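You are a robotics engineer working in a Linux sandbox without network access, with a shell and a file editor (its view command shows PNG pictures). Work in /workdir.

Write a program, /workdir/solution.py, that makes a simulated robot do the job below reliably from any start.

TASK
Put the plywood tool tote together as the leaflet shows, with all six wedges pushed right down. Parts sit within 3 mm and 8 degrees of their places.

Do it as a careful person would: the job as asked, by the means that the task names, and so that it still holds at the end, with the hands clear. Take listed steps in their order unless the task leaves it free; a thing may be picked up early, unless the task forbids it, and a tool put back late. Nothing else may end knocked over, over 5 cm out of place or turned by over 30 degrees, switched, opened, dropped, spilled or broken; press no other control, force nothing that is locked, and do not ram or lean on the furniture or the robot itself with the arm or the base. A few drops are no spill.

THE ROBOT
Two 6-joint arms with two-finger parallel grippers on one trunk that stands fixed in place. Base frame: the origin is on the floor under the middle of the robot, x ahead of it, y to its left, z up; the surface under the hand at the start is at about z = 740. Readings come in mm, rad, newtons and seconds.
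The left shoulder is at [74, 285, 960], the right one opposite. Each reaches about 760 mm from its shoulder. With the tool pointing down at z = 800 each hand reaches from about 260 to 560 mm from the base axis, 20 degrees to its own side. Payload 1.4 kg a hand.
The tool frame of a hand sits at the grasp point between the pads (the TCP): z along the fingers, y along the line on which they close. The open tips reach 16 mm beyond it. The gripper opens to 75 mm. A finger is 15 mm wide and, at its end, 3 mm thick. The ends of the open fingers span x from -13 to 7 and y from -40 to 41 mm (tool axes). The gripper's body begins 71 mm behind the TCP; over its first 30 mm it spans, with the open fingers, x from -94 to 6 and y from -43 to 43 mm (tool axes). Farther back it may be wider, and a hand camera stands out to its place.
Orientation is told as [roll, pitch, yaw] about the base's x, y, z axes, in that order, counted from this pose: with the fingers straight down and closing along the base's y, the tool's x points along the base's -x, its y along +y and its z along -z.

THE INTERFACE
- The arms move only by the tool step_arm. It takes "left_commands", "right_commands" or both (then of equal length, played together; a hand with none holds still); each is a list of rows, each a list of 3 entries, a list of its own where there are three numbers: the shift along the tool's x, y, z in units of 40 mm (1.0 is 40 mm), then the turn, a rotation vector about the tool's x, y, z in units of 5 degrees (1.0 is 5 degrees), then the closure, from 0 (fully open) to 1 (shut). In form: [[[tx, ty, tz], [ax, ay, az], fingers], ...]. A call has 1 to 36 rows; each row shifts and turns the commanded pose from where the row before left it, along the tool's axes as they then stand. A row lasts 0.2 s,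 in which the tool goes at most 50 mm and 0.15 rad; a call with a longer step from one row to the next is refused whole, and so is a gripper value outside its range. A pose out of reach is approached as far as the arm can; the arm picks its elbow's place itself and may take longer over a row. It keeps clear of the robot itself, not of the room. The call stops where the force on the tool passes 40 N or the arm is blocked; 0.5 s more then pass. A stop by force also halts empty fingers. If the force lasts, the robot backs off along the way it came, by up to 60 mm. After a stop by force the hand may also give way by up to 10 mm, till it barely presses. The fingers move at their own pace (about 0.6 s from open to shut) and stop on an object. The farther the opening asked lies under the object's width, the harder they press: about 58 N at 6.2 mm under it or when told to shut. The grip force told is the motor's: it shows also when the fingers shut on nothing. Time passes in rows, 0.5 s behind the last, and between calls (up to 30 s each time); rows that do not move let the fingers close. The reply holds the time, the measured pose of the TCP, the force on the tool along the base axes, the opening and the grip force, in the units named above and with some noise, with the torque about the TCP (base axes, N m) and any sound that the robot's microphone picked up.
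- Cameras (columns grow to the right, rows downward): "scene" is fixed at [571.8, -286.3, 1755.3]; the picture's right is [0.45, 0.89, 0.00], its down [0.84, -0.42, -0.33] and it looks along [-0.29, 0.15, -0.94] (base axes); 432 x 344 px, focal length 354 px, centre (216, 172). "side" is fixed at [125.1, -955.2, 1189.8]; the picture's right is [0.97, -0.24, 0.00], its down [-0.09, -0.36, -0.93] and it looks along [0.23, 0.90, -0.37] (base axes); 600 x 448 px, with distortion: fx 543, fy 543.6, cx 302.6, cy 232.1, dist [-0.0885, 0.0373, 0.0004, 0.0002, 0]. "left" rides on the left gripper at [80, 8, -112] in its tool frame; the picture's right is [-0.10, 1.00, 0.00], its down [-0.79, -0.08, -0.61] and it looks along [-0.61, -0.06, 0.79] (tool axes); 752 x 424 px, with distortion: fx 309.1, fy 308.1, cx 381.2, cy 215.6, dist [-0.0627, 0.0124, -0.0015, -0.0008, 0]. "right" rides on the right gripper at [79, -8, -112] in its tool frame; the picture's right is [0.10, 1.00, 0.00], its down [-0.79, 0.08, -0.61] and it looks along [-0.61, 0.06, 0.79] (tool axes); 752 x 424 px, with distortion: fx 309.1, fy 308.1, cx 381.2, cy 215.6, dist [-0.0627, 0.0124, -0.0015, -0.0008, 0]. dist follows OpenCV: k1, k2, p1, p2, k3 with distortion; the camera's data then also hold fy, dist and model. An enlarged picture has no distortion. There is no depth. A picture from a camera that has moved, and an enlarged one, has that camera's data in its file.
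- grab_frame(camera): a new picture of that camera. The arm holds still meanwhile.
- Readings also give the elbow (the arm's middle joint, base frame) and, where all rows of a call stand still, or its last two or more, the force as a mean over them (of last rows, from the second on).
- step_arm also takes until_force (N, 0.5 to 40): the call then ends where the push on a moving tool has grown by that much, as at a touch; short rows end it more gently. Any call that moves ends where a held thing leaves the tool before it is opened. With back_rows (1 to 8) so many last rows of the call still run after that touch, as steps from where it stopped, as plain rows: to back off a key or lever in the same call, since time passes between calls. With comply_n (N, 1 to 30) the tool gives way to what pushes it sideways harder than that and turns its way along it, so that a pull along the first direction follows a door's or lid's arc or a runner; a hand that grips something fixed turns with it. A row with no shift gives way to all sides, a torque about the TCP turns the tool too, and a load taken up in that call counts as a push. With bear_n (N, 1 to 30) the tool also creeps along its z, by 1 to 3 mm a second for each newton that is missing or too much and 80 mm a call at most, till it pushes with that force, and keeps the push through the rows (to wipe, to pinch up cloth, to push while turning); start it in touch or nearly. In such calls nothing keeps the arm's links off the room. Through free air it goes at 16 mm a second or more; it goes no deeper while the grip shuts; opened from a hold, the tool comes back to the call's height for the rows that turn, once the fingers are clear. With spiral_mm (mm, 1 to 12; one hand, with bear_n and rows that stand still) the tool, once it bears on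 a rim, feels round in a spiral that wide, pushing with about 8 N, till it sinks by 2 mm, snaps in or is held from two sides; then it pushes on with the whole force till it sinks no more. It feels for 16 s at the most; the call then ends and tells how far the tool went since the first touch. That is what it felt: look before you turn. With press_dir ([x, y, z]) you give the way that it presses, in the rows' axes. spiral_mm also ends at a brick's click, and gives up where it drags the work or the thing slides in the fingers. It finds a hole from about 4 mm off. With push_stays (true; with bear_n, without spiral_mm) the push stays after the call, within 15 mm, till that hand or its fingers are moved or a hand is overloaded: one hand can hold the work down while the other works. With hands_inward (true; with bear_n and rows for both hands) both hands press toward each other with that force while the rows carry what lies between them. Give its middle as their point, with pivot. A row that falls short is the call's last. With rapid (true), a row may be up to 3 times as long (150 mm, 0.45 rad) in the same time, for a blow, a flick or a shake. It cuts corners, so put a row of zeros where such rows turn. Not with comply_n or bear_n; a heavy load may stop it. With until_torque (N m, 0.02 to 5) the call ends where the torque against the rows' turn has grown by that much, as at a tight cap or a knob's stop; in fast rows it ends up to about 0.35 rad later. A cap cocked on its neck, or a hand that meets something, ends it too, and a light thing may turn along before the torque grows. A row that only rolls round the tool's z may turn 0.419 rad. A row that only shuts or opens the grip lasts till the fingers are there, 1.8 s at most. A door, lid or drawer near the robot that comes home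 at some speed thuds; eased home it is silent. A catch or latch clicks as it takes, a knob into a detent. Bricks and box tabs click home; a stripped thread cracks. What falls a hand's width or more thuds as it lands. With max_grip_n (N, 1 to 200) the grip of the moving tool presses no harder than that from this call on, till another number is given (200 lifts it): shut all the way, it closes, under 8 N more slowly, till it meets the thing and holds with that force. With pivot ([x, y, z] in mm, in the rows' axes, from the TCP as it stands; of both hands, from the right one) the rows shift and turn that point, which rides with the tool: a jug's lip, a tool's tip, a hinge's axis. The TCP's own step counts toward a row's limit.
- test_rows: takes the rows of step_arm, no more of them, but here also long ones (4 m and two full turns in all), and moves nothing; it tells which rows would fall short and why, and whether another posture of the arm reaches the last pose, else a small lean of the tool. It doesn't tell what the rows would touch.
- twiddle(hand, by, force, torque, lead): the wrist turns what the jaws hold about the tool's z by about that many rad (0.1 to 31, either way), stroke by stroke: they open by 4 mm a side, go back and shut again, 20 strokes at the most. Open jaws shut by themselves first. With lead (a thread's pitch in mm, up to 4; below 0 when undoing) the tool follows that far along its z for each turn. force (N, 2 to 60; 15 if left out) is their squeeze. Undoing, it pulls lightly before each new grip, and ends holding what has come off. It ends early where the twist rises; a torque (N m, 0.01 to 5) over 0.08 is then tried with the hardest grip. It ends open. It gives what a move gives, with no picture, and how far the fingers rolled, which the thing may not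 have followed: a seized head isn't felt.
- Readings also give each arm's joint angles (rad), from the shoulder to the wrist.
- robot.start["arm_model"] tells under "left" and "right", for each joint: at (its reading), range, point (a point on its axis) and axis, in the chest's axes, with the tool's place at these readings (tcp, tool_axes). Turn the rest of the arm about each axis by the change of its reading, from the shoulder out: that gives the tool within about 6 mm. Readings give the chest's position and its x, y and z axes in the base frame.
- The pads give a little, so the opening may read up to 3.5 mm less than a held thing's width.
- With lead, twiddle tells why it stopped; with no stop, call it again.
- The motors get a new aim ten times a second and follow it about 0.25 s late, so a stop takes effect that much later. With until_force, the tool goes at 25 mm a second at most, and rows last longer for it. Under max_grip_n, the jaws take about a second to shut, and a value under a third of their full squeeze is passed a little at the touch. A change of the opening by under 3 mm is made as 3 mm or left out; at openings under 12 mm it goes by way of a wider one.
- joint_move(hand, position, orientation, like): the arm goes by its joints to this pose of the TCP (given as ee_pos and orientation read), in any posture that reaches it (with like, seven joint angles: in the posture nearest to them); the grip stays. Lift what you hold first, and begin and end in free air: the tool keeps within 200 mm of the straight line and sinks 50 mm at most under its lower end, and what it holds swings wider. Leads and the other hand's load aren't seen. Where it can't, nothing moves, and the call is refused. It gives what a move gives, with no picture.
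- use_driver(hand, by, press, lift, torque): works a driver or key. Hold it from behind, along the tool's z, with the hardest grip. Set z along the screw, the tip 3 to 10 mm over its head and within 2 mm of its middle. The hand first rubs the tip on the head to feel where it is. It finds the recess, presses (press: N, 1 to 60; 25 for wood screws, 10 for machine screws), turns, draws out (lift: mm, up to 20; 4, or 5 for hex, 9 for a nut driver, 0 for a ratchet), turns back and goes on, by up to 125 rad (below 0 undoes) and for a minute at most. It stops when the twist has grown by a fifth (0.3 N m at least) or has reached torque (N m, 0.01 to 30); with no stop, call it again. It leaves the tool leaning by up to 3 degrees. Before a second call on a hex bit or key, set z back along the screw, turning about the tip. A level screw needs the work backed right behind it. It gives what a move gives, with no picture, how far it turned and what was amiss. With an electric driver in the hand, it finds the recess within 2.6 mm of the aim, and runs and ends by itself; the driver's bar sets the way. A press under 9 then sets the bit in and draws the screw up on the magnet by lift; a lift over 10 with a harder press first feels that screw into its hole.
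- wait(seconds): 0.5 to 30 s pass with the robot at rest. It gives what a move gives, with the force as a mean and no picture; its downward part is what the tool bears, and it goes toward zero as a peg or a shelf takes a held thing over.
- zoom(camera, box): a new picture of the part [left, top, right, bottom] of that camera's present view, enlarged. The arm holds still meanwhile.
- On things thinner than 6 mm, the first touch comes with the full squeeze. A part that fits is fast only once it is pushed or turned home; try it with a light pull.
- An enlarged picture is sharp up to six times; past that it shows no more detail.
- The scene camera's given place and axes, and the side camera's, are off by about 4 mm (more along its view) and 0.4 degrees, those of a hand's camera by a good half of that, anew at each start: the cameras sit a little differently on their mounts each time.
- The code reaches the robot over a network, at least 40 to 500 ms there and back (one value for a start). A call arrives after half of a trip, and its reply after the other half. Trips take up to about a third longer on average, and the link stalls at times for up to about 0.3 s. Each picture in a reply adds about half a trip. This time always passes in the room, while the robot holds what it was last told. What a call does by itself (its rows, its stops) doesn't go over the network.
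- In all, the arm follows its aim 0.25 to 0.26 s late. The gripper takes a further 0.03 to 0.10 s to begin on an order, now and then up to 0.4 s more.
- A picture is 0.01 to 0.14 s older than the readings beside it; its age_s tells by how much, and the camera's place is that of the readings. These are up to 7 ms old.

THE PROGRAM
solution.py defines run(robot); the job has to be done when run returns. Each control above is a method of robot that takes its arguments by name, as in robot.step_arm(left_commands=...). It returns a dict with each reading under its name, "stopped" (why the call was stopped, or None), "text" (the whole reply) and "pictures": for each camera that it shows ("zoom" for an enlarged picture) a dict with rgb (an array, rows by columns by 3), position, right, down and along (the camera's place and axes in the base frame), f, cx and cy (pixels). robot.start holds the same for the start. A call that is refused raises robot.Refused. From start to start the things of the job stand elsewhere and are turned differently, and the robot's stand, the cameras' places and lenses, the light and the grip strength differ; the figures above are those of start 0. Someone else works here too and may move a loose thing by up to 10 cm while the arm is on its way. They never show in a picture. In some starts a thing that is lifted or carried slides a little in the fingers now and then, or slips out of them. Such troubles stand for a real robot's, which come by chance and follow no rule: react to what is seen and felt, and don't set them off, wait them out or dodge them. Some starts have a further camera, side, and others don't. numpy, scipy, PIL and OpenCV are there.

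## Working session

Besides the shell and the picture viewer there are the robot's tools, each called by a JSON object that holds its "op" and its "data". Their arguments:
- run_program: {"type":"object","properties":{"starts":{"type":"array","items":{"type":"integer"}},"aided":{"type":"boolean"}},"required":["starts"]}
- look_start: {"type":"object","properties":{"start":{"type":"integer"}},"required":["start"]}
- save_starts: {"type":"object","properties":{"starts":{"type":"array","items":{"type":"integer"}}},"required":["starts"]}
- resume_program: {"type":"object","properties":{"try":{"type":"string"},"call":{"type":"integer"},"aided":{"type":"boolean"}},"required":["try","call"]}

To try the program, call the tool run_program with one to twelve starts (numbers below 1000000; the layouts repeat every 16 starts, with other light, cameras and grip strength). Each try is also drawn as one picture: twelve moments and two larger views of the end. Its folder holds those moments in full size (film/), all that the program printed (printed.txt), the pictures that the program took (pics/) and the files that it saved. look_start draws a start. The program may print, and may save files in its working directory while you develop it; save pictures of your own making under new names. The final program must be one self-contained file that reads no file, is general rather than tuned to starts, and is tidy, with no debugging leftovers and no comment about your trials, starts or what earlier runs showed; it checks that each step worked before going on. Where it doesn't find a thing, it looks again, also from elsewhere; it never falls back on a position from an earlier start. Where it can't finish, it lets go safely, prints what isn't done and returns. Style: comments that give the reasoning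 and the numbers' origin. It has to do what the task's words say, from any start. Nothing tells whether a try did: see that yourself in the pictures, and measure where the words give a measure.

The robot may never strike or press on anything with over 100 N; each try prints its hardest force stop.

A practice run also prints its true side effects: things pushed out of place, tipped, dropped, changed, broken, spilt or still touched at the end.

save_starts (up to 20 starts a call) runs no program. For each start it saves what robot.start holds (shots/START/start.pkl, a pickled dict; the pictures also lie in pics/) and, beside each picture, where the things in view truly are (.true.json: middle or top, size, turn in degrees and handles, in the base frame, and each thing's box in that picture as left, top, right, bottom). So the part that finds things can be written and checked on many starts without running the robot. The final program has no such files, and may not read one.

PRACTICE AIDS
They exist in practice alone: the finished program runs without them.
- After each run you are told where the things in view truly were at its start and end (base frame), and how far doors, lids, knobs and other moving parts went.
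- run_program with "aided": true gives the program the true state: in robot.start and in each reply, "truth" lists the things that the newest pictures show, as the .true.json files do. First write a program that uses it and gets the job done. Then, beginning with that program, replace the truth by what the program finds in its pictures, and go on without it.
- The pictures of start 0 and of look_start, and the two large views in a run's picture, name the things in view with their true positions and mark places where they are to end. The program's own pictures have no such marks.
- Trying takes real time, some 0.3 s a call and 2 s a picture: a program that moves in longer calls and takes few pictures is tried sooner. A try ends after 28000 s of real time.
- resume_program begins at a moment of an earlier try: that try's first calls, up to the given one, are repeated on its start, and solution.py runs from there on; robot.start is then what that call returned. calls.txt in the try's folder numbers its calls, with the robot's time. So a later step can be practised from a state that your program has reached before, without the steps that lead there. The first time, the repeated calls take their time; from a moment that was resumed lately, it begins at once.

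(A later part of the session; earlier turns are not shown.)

```bash
cd /workdir && sed -n 241,460p src/i_plan.py
```

```text
        return [[Seat("end", END, floor, pose((s * END_X, 0, 0), across), -s * X) for s in (1, -1)],
                [Seat("wedge", WEDGE, floor, pose((s * HOLE_X, t * TENON_Y, DECK_Z))) for s in (1, -1) for t in (1, -1)],
                [Seat("side", SIDE, floor, pose((0, s * SIDE_Y, DECK_Z))) for s in (-1, 1)],
                [Seat("divider", DIVIDER, floor, pose((s * DIVIDER_X, 0, DECK_Z), across)) for s in (1, -1)],
                [Seat("bar", BAR, floor, pose((0, 0, WINDOW_Z)), s * X) for s in (1, -1)],
                [Seat("wedge", WEDGE, self.bar, pose((s * HOLE_X, 0, 8))) for s in (1, -1)]]

    def spare_parts(self, shape):
        return [part for part in self.of(shape) if not any(seat.part is part for step in self.steps for seat in step)]

    def open_seats(self):
        """What is left of the first step that isn't done."""
        for step in self.steps:
            todo = [seat for seat in step if not seat.is_done()]
            if len(todo) > (step[0].kind == "bar"):
                return todo
        return []

    def rest_seats(self):
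        """Places to lay the bar down: on the table, or on its rest."""
        places = [Body("table", None, T) for T in self.clearings(BAR, LIES[BAR][:1])[:25]]
        return [Seat("rest", BAR, place, np.eye(4)) for place in places] + [Seat("rest", BAR, self.rest, pose(27 * Z))]

    def table_seats(self, lies):
        return [Seat("table", WEDGE, Body("table"), T) for T in self.clearings(WEDGE, lies)[:90]]

    def clearings(self, shape, lies):
        """Poses on the table that are well away from all else and from the tote to come."""
        low, high = self.table_top
        places = self.random.uniform((*low, -np.pi), (600, high[1], np.pi), (int(25 * shape.radius), 3))
        poses = np.array([pose((x, y, TABLE + height), rot(Z * yaw) @ R)
                          for (x, y, yaw), (R, height) in zip(places, itertools.cycle(lies))])
        points = carried(poses, shape.outline[::3])
        bodies = self.things + [self.trunk, Body("", BUILDING_ROOM, self.floor.T)]
        room = clearance(points, np.zeros(points.shape[1]), bodies, table=False).min(1)
        return poses[(room > 25) & ((points[..., :2] > low) & (points[..., :2] < high)).all((1, 2))]

    def places_to_lay(self, shape):
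        """Lists of places where a part can be put down and taken anew, the safer ones first."""
        if shape is WEDGE:
            return [self.hole_seats(), self.table_seats(WEDGE_LIES[:1]), self.table_seats(WEDGE_LIES[1:])]
        if shape is BAR:
            return [self.rest_seats()]
        return [[Seat("holder", shape, holder, pose((along * (shape.high[0] - 48), y, 9)))       # both ribs still hold it
                 for holder, y, along in itertools.product(self.of(HOLDER), HOLDER_SLOTS.values(), (0, -1, 1))
                 if not any(panel.parent is holder and abs(panel.local[1, 3] - y) < 20 for panel in self.things)]]

    def plan_among(self, things, *arguments):
        """The plans that there would be if these things stood on the bench."""
        now, self.things = self.things, things
        try:
            return self.plan(*arguments)
        finally:
            self.things = now

    def by_way_of(self, parts, stops, seats, allow, things):
        """The first of two moves that bring a part to one of the seats, with a change of grip at one of the stops."""
        moves, tried = [], set()
        for (part, stop), plan in sorted(self.plan(parts, stops, allow).items(), key=lambda item: item[1][0]):
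            if stop not in tried and len(moves) < 4 and len(tried) < 30:
                tried.add(stop)
                others = [thing for thing in things if thing is not part]
                onward = self.plan_among(others, [Body(part.name, part.shape, stop.at())], seats, allow)
                moves += [(plan[0] + min(o[0] for o in onward.values()), (part, stop) + plan)] if onward else []
        return min(moves, key=lambda move: move[0])[1] if moves else None

    def meeting(self, arm, part, lie, seats):
        """Where the arm, with the part at that pose in its hand, can pass it to the other hand in a grip
        that suits one of the seats: the arm's angles, the other's grasp and the seat. Or None."""
        other, grasps = arm.other, GRASPS[part.shape]
        seating = np.array([np.min([self.rate_seating(other, part, way, grasps) for way in seat.ways()], 0) for seat in seats])
        able = np.isfinite(seating.min(0))
        grasps, seating = grasps[able], seating[:, able]

        def costs():
            hands, wide = arm.hand.T @ lie @ grasps["come"], grasps["span"] + grasps["gape"]
            stages = [(backed(hands, share * (grasps["depth"] + HOVER)), wide) for share in (0, 1)] + [(shifted(hands, 30 * Z), wide)]
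            rated = self.rate(other, stages, self.obstacles(other, [part], other=False)) + seating.min(0) + grasps["cost"]
            giver = arm.bodies + [Body("", body.shape, shifted(body.T, -50 * arm.hand.T[:3, 2])) for body in (arm.hand, arm.stalk)]
            for (poses, _), least in zip(stages, (12, 25)):
                k = np.isfinite(rated)
                if k.any():
                    room = clearance(*other.balls(other.reach(poses[k]), wide[k]), giver, 40, table=False).min(1)
                    rated[k] += np.where(room > least, np.exp((least - room) / 8), np.inf)
            return rated + self.shunning(other, hands)

        # Over the table, between the shoulders, and so high that the part clears the tote whichever way it hangs.
        near = self.table_top[0, 0]
        middles = self.random.uniform((near + 60, -100, TABLE + 280), (near + 220, 100, TABLE + 380), (3000, 3))
        poses = np.tile(np.eye(4), (len(middles), 1, 1))
        poses[:, :3, :3] = Rotation.from_quat(self.random.normal(size=(len(middles), 4))).as_matrix()
        poses[:, :3, 3] = middles - poses[:, :3, :3] @ part.shape.middle
        options = arm.reach(poses @ inv(lie))
        bodies = self.obstacles(arm, [part], other=False)
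        q = self.best_of(arm, options[spare(options) > 15 * DEG], lambda qs: self.room(arm, qs, bodies) > 25,
                         lambda: costs().min(), 100) if able.any() else None
        if q is None:
            return None
        arm.show(q)
        k = costs().argmin()
        arm.show(arm.q, arm.aim - arm.q)
        return q, grasps[k], seats[seating[:, k].argmin()]

    def passing_move(self, parts, seats, allow):
        """A move that takes a part only to pass it on; it has no way into the seat."""
        grasps = np.concatenate([GRASPS[parts[0].shape], EDGE_GRASPS[parts[0].shape]])
        for part, arm in itertools.product(parts, self.arms):
            costs = self.rate_taking(arm, part, grasps, allow) + grasps["cost"] + self.shunning(arm, part.T @ grasps["come"])
            for k in np.argsort(costs + self.random.uniform(0, 1, len(costs)))[:6]:     # the chance gives them variety
                meeting = costs[k] < np.inf and self.meeting(arm, part, inv(grasps["T"][k]), seats)
                if meeting:
                    return part, meeting[2], costs[k], arm, grasps[k], None
        return None

    def tidying_move(self, allow):
        """Loose wedges go into their block first: there they are out of the ends' way,
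        can't be knocked over, and stand as the seats want them."""
        wedges = [w for w in self.spare_parts(WEDGE) if w.parent is not self.block and w is not self.waiting]
        holes = self.hole_seats()
        plans = self.plan(wedges, holes, allow)
        if plans:
            key = min(plans, key=lambda k: plans[k][0])
            return key + plans[key]
        # One that lies badly is laid down at a better angle, from where it goes into a hole or at least onto its tip.
        return wedges and (self.by_way_of(wedges, self.table_seats(WEDGE_LIES), holes, allow, self.things) or
                           self.by_way_of(wedges, self.table_seats(WEDGE_LIES[1:]), self.table_seats(WEDGE_LIES[:1])[:30], allow, self.things))

    def floor_costs(self, poses):
        """How ill each pose of the floor suits the work. By the ratings of the seats, the hands do best where it lies
        square to the robot, near its middle and some 400 mm out; and the fingers need 18 mm beside a wedge."""
        x, y = poses[:, :2, 3].T
        costs = np.maximum((385 - x) / 25, (x - 430) / 70).clip(0) ** 2 + (y / 110) ** 2 + (poses[:, 0, 0] / (6 * DEG)) ** 2
        for thing in self.things:
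            if not any(thing.rides_on(body) for body in (self.floor, self.arms[0].hand, self.arms[1].hand)):
                points = carried(inv(poses) @ thing.T, thing.shape.outline[::2])
                room = BUILDING_ROOM.distance(points.reshape(-1, 3)).reshape(len(poses), -1).min(1)
                costs += np.minimum((18 * (thing.shape is WEDGE) - room).clip(0) / 14, 3) ** 2
        return costs

    def sliding_move(self, gain):
        """Arm, handle, grasp and the floor's new pose, if sliding the tote lowers the floor's cost by gain.
        It is drawn by a tenon or a wedged end; an end without a wedge would stay behind if it were pulled."""
        now, tote = self.floor.T, self.group(self.floor)
        ways = self.random.uniform(-0.1, 1.1, (1500, 6)) * difference(flat_pose(400, 0, TABLE, np.pi / 2), now) * (1, 1, 0, 0, 0, 1)
        ways[:, :2] += self.random.normal(0, 15, (len(ways), 2))
        costs = self.floor_costs(np.array([twisted(now, way) for way in ways])) + (norm(ways[:, :3], axis=1) / 150) ** 2
        handles = [self.floor]
        for seat in self.steps[0]:
            if any(wedge.is_done() and wedge.local[0, 3] * seat.local[0, 3] > 0 for wedge in self.steps[1]):
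                handles += [seat.part] if seat.part else []
            elif seat.part:
                costs[ways[:, :3] @ seat.direction() > 1] = np.inf
        outline = np.vstack([apply(body.T, body.shape.outline[::2]) for body in tote])
        for k in np.argsort(costs)[[0, 3, 8, 20, 45, 90, 180, 360]]:      # ever smaller gains, as the best may be out of reach
            if costs[k] > self.floor_costs(now[None])[0] - gain:
                break
            moves = np.array([twisted(now, ways[k] * share) for share in np.linspace(0, 1, 7)]) @ inv(now)
            room = clearance(carried(moves, outline), np.zeros(len(outline)), self.obstacles(self.arms[0], tote, False), table=False).min(1)
            options = []
            for arm, part in itertools.product([arm for arm in self.arms if not arm.held and room.min() > min(room[0] - 1, 8)], handles):
                grasps = GRASPS[part.shape]
                hands, wide = part.T @ grasps["T"], grasps["width"] + grasps["gape"]
                stages = [(backed(move @ hands, back), wide) for move in moves[3::3] for back in (0, grasps["depth"] + 15)]
                rated = (self.rate_taking(arm, part, grasps, 0.3) + grasps["cost"] + self.shunning(arm, hands) +
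                         self.rate(arm, stages, self.obstacles(arm, tote, other=False), 0.3))
                options.append((rated.min(), arm, part, grasps[rated.argmin()], moves[-1] @ now))
            best = min(options, key=lambda option: option[0], default=(np.inf,))
            if best[0] < 5:
                say("SLIDE", ways[k][:2].round(), round(ways[k][5] / DEG), "cost", self.floor_costs(now[None]).round(1), costs[k].round(1), best[1].side, best[2].name, round(best[0], 1))
                return best[1:]
        return None

    def clearing_move(self, allow):
        """The bar is moved while it can be reached, if the tote will hide it."""
        if any(seat.part for seat in self.steps[0]):
            return None
        later = [Body("", seat.shape, seat.local, seat.on) for step in self.steps[:4] for seat in step]
        later += [thing for thing in self.things if thing.shape not in (END, SIDE, DIVIDER)]
        if not self.plan_among(later, [self.bar], self.steps[4], allow):
            return self.by_way_of([self.bar], self.rest_seats(), self.steps[4], allow, later)
        return None

    def building_move(self, allow):
        todo = self.open_seats()
        parts = self.spare_parts(todo[0].shape)
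        plans = self.plan(parts, todo, allow)
        # A change of grip comes first if without it a seat would get no part, or a part that is needed no seat.
        bare = [seat for seat in todo if not any((part, seat) in plans for part in parts)]
        idle = [part for part in parts if not any((part, seat) in plans for seat in todo)]
        if not plans or (len(parts) == len(todo) and (bare or idle)):
            move, places = None, self.places_to_lay(todo[0].shape)
            for stops in places:
                move = move or self.by_way_of(idle or parts, stops, bare or todo, allow, self.things)
            if todo[0].shape is not WEDGE:      # a wedge is too small for two hands
                move = move or self.passing_move(idle or parts, bare or todo, allow)
                lying = [part for part in parts if part.T[2, 2] < 0.7]
                move = move or (self.passing_move(lying, places[0], allow) if lying else None)
            self.waiting = move and move[0]
            if move or not plans:
                return move
        if todo[0].kind == "bar":
            key = min(plans, key=lambda k: plans[k][0])
        else:
            # Of the best way to share the parts out, the hardest move comes first, while there is most room.
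            shares = min(itertools.permutations(parts, len(todo)),
                         key=lambda share: sum(plans.get(key, (20,))[0] for key in zip(share, todo)))
            key = max((key for key in zip(shares, todo) if key in plans), key=lambda k: plans[k][0])
        return key + plans[key]

    def first_move(self, *kinds):
        """Part, seat, cost, arm, grasp and way, or None. Narrower margins are taken only where the full ones give nothing."""
        return next(filter(None, (kind(allow) for kind, allow in itertools.product(kinds, (0.0, 0.6)))), None)
```

```bash
cd /workdir && cat src/j_work.py
```

```text
# ---------------------------------------------------------------------------
# Taking a part and setting it in
# ---------------------------------------------------------------------------

IN_PLANE = np.array([1, 0, 1, 0, 1, 0])     # the pads square a part up; only these ways can it lie off between them


def offsets(part, way, up=0.0):
    """How far the part's key points lie short of their seat, and how they lie beside the way there."""
    gaps = apply(way.at(), way.keys) + up * Z - apply(part.T, way.keys)
    short = gaps @ way.direction()
    return short, gaps - np.outer(short, way.direction())


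class Worker(Planner):
    # Seeing the part

    def views(self, arm, part, eyes, points, whole, get):
        """Pictures for placing a part: a wedge needs an enlarged one, the other parts fill the view as it is."""
        pictures = [get(arm.camera)] if whole or part.shape is not WEDGE else []
        if part.shape is WEDGE:
            pictures.append(get(arm.camera, corners_of([part]), 32))
        return pictures + [get(eye, points, 45) for eye in eyes]

    def place(self, pictures, part, guesses):
        """Fits all that is in view. The part has few edges beside the rest, so it also gets a search of its own
        from each guess (a pose on its parent and its looseness). Later ones have to do clearly better; the second
        is tried only if the first isn't good, and the rest only if both are poor."""
        part.local, basis = guesses[0]
        fit = self.fit(pictures, {part: basis}, 3)
        best = joint = (fit.seen(part)[1] + 0.03, part.local)
        for k, (part.local, looseness) in enumerate(guesses):
            count, share = Fit(pictures, [part], self.hiders(), {part: looseness}, 4).seen(part)
            best = max(best, (share * (count > 0.6 * fit.seen(part)[0]) - 0.07 * min(k, 2), part.local), key=lambda b: b[0])
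            if k < 2 and (best[0] > 0.8 - 0.2 * k or fit.seen(part)[0] < 12):
                break
        part.local = best[1]
        return fit if best is joint else self.fit(pictures, {part: basis / 3}, 1)

    def is_plausible(self, fit, bodies):
        """Where things are right, 60 % or more of their edges are found, and elsewhere some 30 %."""
        count, share = fit.seen(*bodies)
        return count < 12 or share > 0.42

    def check_seen(self, fit, bodies, name):
        if not self.is_plausible(fit, bodies):
            raise Trouble(f"the {name} is not where it should be")

    def sight(self, arm, part, whole):
        """Places the hand and a part that it is about to take."""
        play = ((0.6, 0.4, 0.3), (1, 1, 2)) if part.shape is WEDGE else ((1, 0.3, 0), (0.1, 0, 0.2))
        pictures = self.views(arm, part, [], None, whole, self.picture)
        fit = self.fit(pictures, {part: loose(*play, part.T)} if part.parent and part.home is None else {}, 3)
        if not self.is_plausible(fit, [part]):
            self.doubted.add(part)
            if part.shape is WEDGE:
                self.lose(part)
            raise Trouble(f"the {part.name} is not where it should be")

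    def in_hand(self, arm, slip):
        """How a held part may lie between the pads: it slides by slip mm and swings about the fingertips.
        The bar, held by two edges, may also have rolled a little."""
        part = arm.held
        basis = loose((slip, 0.3, slip), (0.6, 1.5 * slip, 0.7), arm.hand.T, apply(arm.hand.T, FINGERTIP * Z) - part.T[:3, 3])
        return np.hstack([basis, loose(0, (2 * slip, 0, 0), part.T)]) if arm.holds_by_edges() else basis

    def watch(self, arm, eyes=(), points=None, whole=False, slip=0.8):
        """Places the held part and what is round it, by the hand's own camera and the other eyes."""
        part, meant = arm.held, arm.grasp["T"]
        if not arm.has_hold():
            raise Trouble(f"the {part.name} has slipped out")
        off = difference(inv(arm.lie @ meant), np.eye(4))
        local = arm.lie if part.shape is BAR else inv(meant @ twisted(np.eye(4), off * IN_PLANE))
        pictures = self.views(arm, part, eyes, points, whole, self.picture)
        # It may have slid down between the pads, or swung about the fingertips.
        down, wide = unit(arm.hand.T[2, :3] * (-1, 0, -1)), self.in_hand(arm, 5)
        slides = np.r_[0, np.arange(12, 45 + arm.grasp["depth"] * bool(eyes) / 2, 10)]
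        moves = [np.r_[mm * down, 0, 0, 0] for mm in slides] + [np.r_[0, 0, 0, Y * a * DEG] for a in (-45, -22, 22, 45)]
        fit = self.place(pictures, part, [(local, self.in_hand(arm, slip))] + [(twisted(local, move, FINGERTIP * Z), wide) for move in moves])
        # The hand's own camera gives the same picture each time, with the same error in depth, which mustn't add up.
        if eyes or norm(apply(part.local, part.shape.corners) - apply(local, part.shape.corners), axis=1).max() > 2:
            arm.lie = part.local
        say("     in hand", (difference(inv(part.local @ meant), np.eye(4)) / SHIFT_TURN).round(1), fit.seen(part))
        return fit

    def examine(self, arm):
        """A hand's own camera sees a panel edge on, and may miss that it has slid. So the other looks at it from aside."""
        part, other = arm.held, arm.other
        points = np.vstack([corners_of([part]), corners_of([part]) - 40 * Z])

        def cost():
            view = self.imagined(other.camera)
            aside = abs(unit(other.camera.T[:3, 3] - points.mean(0)) @ arm.hand.T[:3, 1])
            return -4 * aside * self.count_seen(view, part) / len(part.shape.edge) - 0.2 * min(len(self.in_view([view])), 3)

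        bodies = self.obstacles(other)
        q = None if other.held else self.best_of(other, self.viewpoints(other, points.mean(0), 220, 400, 5),
                                                 lambda qs: self.room(other, qs, bodies) > 25, cost)
        corners = q is not None and self.route(other, q, bodies)
        if corners:
            self.go_by(other, corners)
            self.watch(arm, [other.camera], points, True, 2)
            self.park(other)
        else:
            self.watch(arm, [self.scene], points, True, 2)

    def inspect(self, arm, part, seat, eyes=()):
        """Places a part that has been let go, as it was left or in its seat. Returns whether it is right in."""
        way = seat.facing(part)
        if arm is None:
            arm = max(self.arms, key=lambda a: a.sign * part.T[1, 3] - 1000 * bool(a.held))
            self.hand_view(arm, apply(part.T, part.shape.outline), 150 + part.shape.radius)
        gap = min(norm(way.at()[:3, 3] - part.T[:3, 3]), 20)
        basis = loose(1 + np.abs(way.direction()) * gap / 3, 1.5 + gap / 3)
        points = self.focus(way, part, 0)
        if sum(self.count_seen(p, part) for p in self.views(arm, part, eyes, points, False, self.imagined)) < 20:
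            self.hand_view(arm, apply(part.T, part.shape.outline), 150)
        pictures = self.views(arm, part, eyes, points, False, self.picture)
        seated = way.local if part.parent else way.at()
        fit = self.place(pictures, part, [(part.local, basis), (seated, loose(1, 1.5))])
        short, beside = offsets(part, way)
        say("   left at", short.round(1), (beside @ way.on.T[:3, :3]).round(1).tolist(),
            (difference(part.T, way.at())[3:] @ way.on.T[:3, :3] / DEG).round(1), fit.seen(part))
        if not fit.agrees([part], 10, 0.42):
            self.lose(part)
            raise Trouble(f"the {part.name} hasn't stayed where it was put")
        if seat.kind in ("table", "rest", "holder") and short.max() < 9:     # one picture tells badly how high it stands
            part.T = twisted(way.at(), difference(part.T, way.at()) * (1, 1, 0, 0, 0, 1))
        # Well within the task's 3 mm and 8 degrees; a wedge has to be down to what a picture can tell.
        return (short.max() < (1.0 if part.shape is WEDGE else 1.8) and short.min() > -3 and
                norm(beside, axis=1).max() < 2.8 and norm(difference(part.T, way.at())[3:]) < 6 * DEG)

    def focus(self, way, part, gate):
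        """What an enlarged picture has to show of the part and its seat."""
        keys = np.vstack([apply(way.at(short), way.keys) for short in (gate - 16, gate + 10)])
        return np.vstack([keys - 40 * Z, keys + 25 * Z]) if part.shape is BAR else np.vstack([keys, corners_of([part])])

    # Taking

    def make_room(self, arm, hands):
        """Sends the other arm away if it is near any of these poses."""
        angles = np.array([arm.angles(T) for T in hands])
        if not arm.other.busy and self.room(arm, angles, arm.other.bodies, table=False).min() < 28:
            self.park(arm.other)

    def withdraw(self, arm):
        """Takes the hand out of a tight place, by the way that was noted on going in."""
        way_out, arm.way_out, arm.busy = arm.way_out, None, False
        if way_out is not None:
            if arm.push.any():
                arm.relax()
            must(arm.line(way_out, 10, 0.5))

    def close_on(self, arm, part, grasp):
        """Brings the open fingers round the part, by sight, and shuts them."""
        def hand(back=0.0):
            return backed(part.T @ grasp["come"], back)

        def slip():
            return inv(hand(back)) @ arm.hand.T

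        def miss():
            return np.abs((apply(slip(), FINGERTIP * Z) - FINGERTIP * Z) / (2.0, 1.5, 2.5)).max()

        arm.opening, arm.grasp = grasp["span"] + grasp["gape"], grasp.copy()
        arm.grasp["T"], arm.grasp["width"] = grasp["come"], grasp["span"]
        arm.failures.append(hand())     # till it has worked
        self.make_room(arm, [hand(), hand(grasp["depth"])])
        self.travel(arm, arm.angles(hand(grasp["depth"] + HOVER)))
        self.sight(arm, part, True)
        if self.rate_taking(arm, part, np.array([grasp]), 1.0)[0] == np.inf:
            raise Trouble(f"the {part.name} can't be taken as planned")
        arm.way_out = hand(grasp["depth"] + HOVER)
        must(arm.line(hand(grasp["depth"] + 3), 15, 1.0, 3))
        self.sight(arm, part, False)
        for back in [grasp["depth"] + 3, 0] if grasp["gape"] < 10 else [0]:       # fingers that enter slots are lined up first
            for _ in range(2):
                must(arm.settle(hand(back), miss))
                self.sight(arm, part, False)
                say("take miss", round(miss(), 2), difference(slip(), np.eye(4)) / SHIFT_TURN)
                if miss() < 1.2:
                    break
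        arm.lie = inv(grasp["come"] @ twisted(np.eye(4), difference(slip(), np.eye(4)) * IN_PLANE))
        arm.set_opening(0)
        say("gap", arm.gap)
        if part.shape is BAR:
            arm.follow_roll()
        if not arm.has_hold():
            arm.set_opening(grasp["span"] + grasp["gape"])
            self.doubted.add(part)
            raise Trouble(f"the fingers have missed the {part.name}")
        arm.failures.pop()

    def take(self, arm, part, grasp, lift):
        self.close_on(arm, part, grasp)
        part.parent, part.local, part.home = arm.hand, arm.lie, None
        arm.held, arm.way_out = part, None
        if lift:
            must(arm.line(shifted(arm.hand.T, lift * Z), 6, 0.6))
        self.watch(arm, slip=1.0 if grasp["span"] == grasp["width"] else 2.0)

    # Setting in

    def best_way(self, arm, seat):
        """The way into the seat that suits the part as it really lies in the hand, or None."""
        grasp = np.array([arm.grasp])
        grasp["T"], grasp["span"] = inv(arm.held.local), grasp["width"] + 4 * arm.holds_by_edges()
        for allow in (0.0, 1.0):
            best = (np.inf, None)
            for way in seat.ways():
                if way.cost < best[0]:
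                    best = min(best, (self.rate_seating(arm, arm.held, way, grasp, allow)[0], way), key=lambda b: b[0])
            if best[1]:
                return best[1]
        return None

    def bring(self, arm, seat):
        """Carries the held part to just before its seat, with a look from higher up on the way in case
        someone has moved things. Returns the way in, or None if there is none with this grip."""
        def waiting(way, up):
            return shifted(way.at(way.depth + 15), up * Z + (1 + up / 20) * way.aside()) @ inv(arm.held.local)

        way = self.best_way(arm, seat)
        if way is None or seat.part is arm.held:        # the latter is in its seat already, but not right in
            return way
        self.make_room(arm, [waiting(way, 0), way.at(way.left) @ inv(arm.held.local)])
        for up in (60, 85, 40):
            q = arm.reach(waiting(way, up), 2)
            if spare(q) > 0 and self.room(arm, q, self.obstacles(arm, other=False))[0] > 15:
                self.travel(arm, q)
                self.check_seen(self.watch(arm, whole=True), self.group(seat.on), seat.on.name)
                way = self.best_way(arm, seat)
                break
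        if way:
            self.travel(arm, arm.angles(waiting(way, 0)))
            arm.way_out = waiting(way, 0)
        return way

    def footholds(self, arm, margin):
        """Angles that have the shut fingertips 18 mm over the floor, between its feet. Room between
        the ends is scarce, so the poses with the best margin(angles) are varied over a few rounds."""
        low, high = np.array([(-np.pi, 0, -np.pi, -60, -48), (np.pi, 60 * DEG, np.pi, 60, 48)])
        numbers = self.random.uniform(low, high, (1500, 5))
        for _ in range(4):
            azimuth, lean, spin, x, y = numbers.T
            T = np.tile(np.eye(4), (len(x), 1, 1))
            T[:, :3, :3] = Rotation.from_euler("ZYZ", np.c_[azimuth, np.pi - lean, spin]).as_matrix()
            T[:, :3, 3] = apply(self.floor.T, np.c_[x, y, np.full(len(x), DECK_Z + 18)])
            q = arm.reach(backed(T, FINGERTIP))
            able = spare(q) > 10 * DEG
            if not able.any():
                return q[able]
            q, margins = q[able], margin(q[able])
            best = numbers[able][np.argsort(-np.minimum(margins, 4))[:40]]
            numbers = np.clip(np.repeat(best, 8, 0) + self.random.normal(0, 0.04 * (high - low), (8 * len(best), 5)), low - (9, 0, 9, 0, 0), high + (9, 0, 9, 0, 0))
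        return q

    def helper_for(self, arm, way, gate):
        """Brings the other hand to where its camera best shows how the held part meets the gate. For an end
        it also holds the floor down, which is too light to stay put. Returns the further cameras to use."""
        part, other, holds = arm.held, arm.other, way.kind == "end"
        across = np.eye(3) - 0.7 * np.outer(way.direction(), way.direction())

        def doubt():
            pictures = self.views(arm, part, [other.camera], self.focus(way, part, gate), True, self.imagined)
            shown = self.in_view(pictures)
            fit = Fit(pictures, shown, self.hiders(), self.freedoms(pictures, shown, {part: self.in_hand(arm, 2)}), 0)
            spreads = fit.doubt_between(part, way.on, apply(part.T, way.keys), fit.foreseen())
            return np.sqrt(np.linalg.eigvalsh(across @ spreads @ across).max())

        def margin(qs):
            centres, radii = other.balls(qs, other.opening)
            apart = clearance(centres, radii, ghosts, 50, table=False).min(1)
            return np.minimum(clearance(centres, radii, bodies).min(1) - (11 if holds else 25), (apart - 30) / 2)

        if way.kind not in ("end", "side", "divider", "bar", "wedge"):     # the other seats are roomy
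            return []
        ghosts = []     # the working arm all along its way
        for short in np.linspace(way.left, gate + 15, 2 + int(gate / 80)):
            arm.show(arm.angles(way.at(short) @ inv(part.local)))
            ghosts += [Body("", body.shape, body.T) for body in arm.bodies + [part]]
        arm.show(arm.q, arm.aim - arm.q)
        bodies, other.opening = self.obstacles(other), 0 if holds else 75
        middle = self.focus(way, part, gate).mean(0)
        options = self.footholds(other, margin) if holds else self.viewpoints(other, middle, 200, 460, 15)
        q = self.best_of(other, options, lambda qs: margin(qs) > 0, lambda: 8 * doubt(), 20)
        if q is None:
            say("no helper")
            self.park(other)
            return [self.scene]
        self.travel(other, q)
        self.fit([self.picture(other.camera)], tries=3)
        say("doubt with other", doubt())
        if holds:
            height = apply(inv(self.floor.T), apply(other.hand.T, FINGERTIP * Z))[2] - DECK_Z
            other.busy, other.way_out = True, shifted(other.hand.T, 8 * Z)
            down = shifted(other.hand.T, -height * Z)
            must(other.line(down, 6))
            must(other.line(down, force=-14 * Z, shake=0.5, calm=3))
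        return [other.camera]

    def feed(self, arm, way):
        """Lines the held part up before each gate, eases it through, and pushes it home. Returns the further cameras used."""
        part = arm.held
        up = 4.0 * (way.kind == "end")      # an end is lined up clear of the table, where nothing drags it
        lead = 3.5 * (way.kind in ("end", "bar"))       # a tongue may still stick on its chamfer

        def hand(short, aside=0.0 * Z):
            return shifted(way.at(short), aside) @ inv(part.local)

        def miss():
            beside = offsets(part, way, up)[1] * (1, 1, 0.3 if up else 1)
            return norm(beside, axis=1).max() / (1.6 if part.shape in (BAR, END) else 1.2)

        def look(gate, whole=False):
            fit = self.watch(arm, eyes, self.focus(way, part, gate), whole)
            self.check_seen(fit, [part], part.name)
            self.check_seen(fit, self.group(way.on), way.on.name)
            short, beside = offsets(part, way)
            arm.way_out = shifted(arm.hand.T, way.aside() - max(way.depth + 18 - short.min(), 0) * way.direction())
            say("   at", short.round(1), (beside @ way.on.T[:3, :3]).round(1).tolist(),
                (difference(part.T, way.at())[3:] @ way.on.T[:3, :3] / DEG).round(1), "bias", (arm.bias / DEG).round(1))
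            return short.max()

        def push(short, newtons, aside=0.0 * Z, pace=4):
            point = apply(way.at(short), way.keys).mean(0)
            must(arm.line(hand(short, aside), pace, 1.0, 3, newtons * way.direction() - 3 * Z * bool(up), point))

        def passes(gate):
            for _ in range(3):
                must(arm.settle(hand(gate + 5.5, up * Z), miss))
                look(gate)
                if miss() < 1:
                    break
            if up:
                must(arm.line(hand(gate + 7, -1.5 * Z), 3, 0.8, 2))
                push(gate + 7, 0)
                push(gate - 14, 4)
            else:
                push(gate - lead - 7, 0, pace=3)
            aside = np.zeros(3)
            for radius in (2.5, 3.5, 5):
                if look(gate) < gate - lead - 2.5:
                    return True
                # It has met the rim. Pressed on lightly, it is slid toward the opening and round it.
                aside = np.clip(aside + offsets(part, way)[1].mean(0), -6, 6)
                push(gate - lead - 1, 2.5, aside)
                must(arm.stir(way.direction(), radius))
                say("   stirred", radius, aside.round(1))
            return look(gate) < gate - lead - 2.5

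        arm.busy = True
        gates = [gate for gate in way.gates if way.left + 3 < gate < offsets(part, way)[0].max() + 6]
        eyes = self.helper_for(arm, way, (gates + [0])[0])
        look((gates + [0])[0], True)
        for gate in gates:
            if way.kind == "bar" and gate != gates[0]:
                # Borne on the window's sill, the bar adds more to the tote's hold on the table than to its drag.
                for short in np.linspace(gates[0] - 15, gate + 20, 5)[1:]:
                    must(arm.line(hand(short, -3 * Z), 8, 0.8, 1))
                    if look(gates[0]) > short + 20:
                        raise Trouble("the bar drags the tote along")
                eyes = self.helper_for(arm, way, gate)
                look(gate)
            if not any(passes(gate) for _ in range(3)):
                raise Trouble(f"the {part.name} doesn't go in")
        beyond = 0.0
        for newtons in [0] if way.left else way.pushes:
            push(way.left - beyond, newtons)
            short = look(0)
            if (-0.8 if part.shape is BAR else -np.inf) < short < 0.8:
                break
            beyond += short * (part.shape is BAR)       # it has no stop, and friction holds it back
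        arm.relax()
        if way.depth and short > way.gates[-1] - 2.5:
            raise Trouble(f"the {part.name} isn't far enough in to be let go")
        return eyes

    def release(self, arm):
        arm.held, arm.way_out = None, backed(arm.hand.T, arm.grasp["depth"] + 15)
        arm.set_opening(arm.grasp["width"] + arm.grasp["gape"])
        self.withdraw(arm)

    def press(self, part, seat, newtons):
        """Presses the middle of the part's top down with shut fingertips. Returns the arm that did, if one can."""
        way, top = seat.facing(part), np.array([0, 0, part.shape.high[2]])
        turns = self.downward(900, 50)[:, :3, :3]
        # Leaning fingertips touch with the lowest side of their 12 x 6 mm end.
        touch = np.c_[np.tanh(-4 * turns[:, 2, :2]) * (5, 2.5) - (0.7, 0), np.full(len(turns), FINGERTIP)]

        def hands(T, up):
            poses = np.tile(np.eye(4), (len(turns), 1, 1))
            poses[:, :3, :3], poses[:, :3, 3] = turns, apply(T, top) + up * Z - (turns @ touch[..., None])[..., 0]
            return poses

        costs = []
        for arm in self.arms:
            stages = [(hands(way.at(), 3), 0.0), (hands(part.T, 25), 0.0)]
            costs.append(self.rate(arm, stages, self.obstacles(arm, [part], other=False), 0.3) + 3 * (1 + turns[:, 2, 2]) +
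                         0.1 * np.nan_to_num(travel_time(arm.reach(stages[1][0]), arm.q)))
        which, k = np.unravel_index(np.argmin(costs), (2, len(turns)))
        if costs[which][k] == np.inf:
            return None
        arm = self.arms[which]
        say("PRESS", arm.side, newtons, "lean", round(angle_between(turns[k, :, 2], -Z) / DEG), round(costs[which][k], 1))
        arm.opening = 0
        self.make_room(arm, [hands(part.T, 0)[k]])
        self.travel(arm, arm.angles(hands(part.T, 25)[k]))
        self.inspect(arm, part, seat)
        arm.way_out, over = hands(part.T, 30)[k], hands(part.T, 5)[k]
        must(arm.settle(over, lambda: norm((arm.hand.T @ (*touch[k], 1) - over @ (*touch[k], 1))[:2]) / 1.5))
        must(arm.line(hands(part.T, 0)[k], 3, 0.8))
        goal = way.at(max(offsets(part, way)[0].mean() - 15, 0))       # on a part that is stuck, each mm more adds 0.6 N
        for force in (2, newtons):
            must(arm.line(hands(goal, 0)[k], 4, 0.8, 3, -force * Z, apply(goal, top)))
        self.withdraw(arm)
        return arm
```

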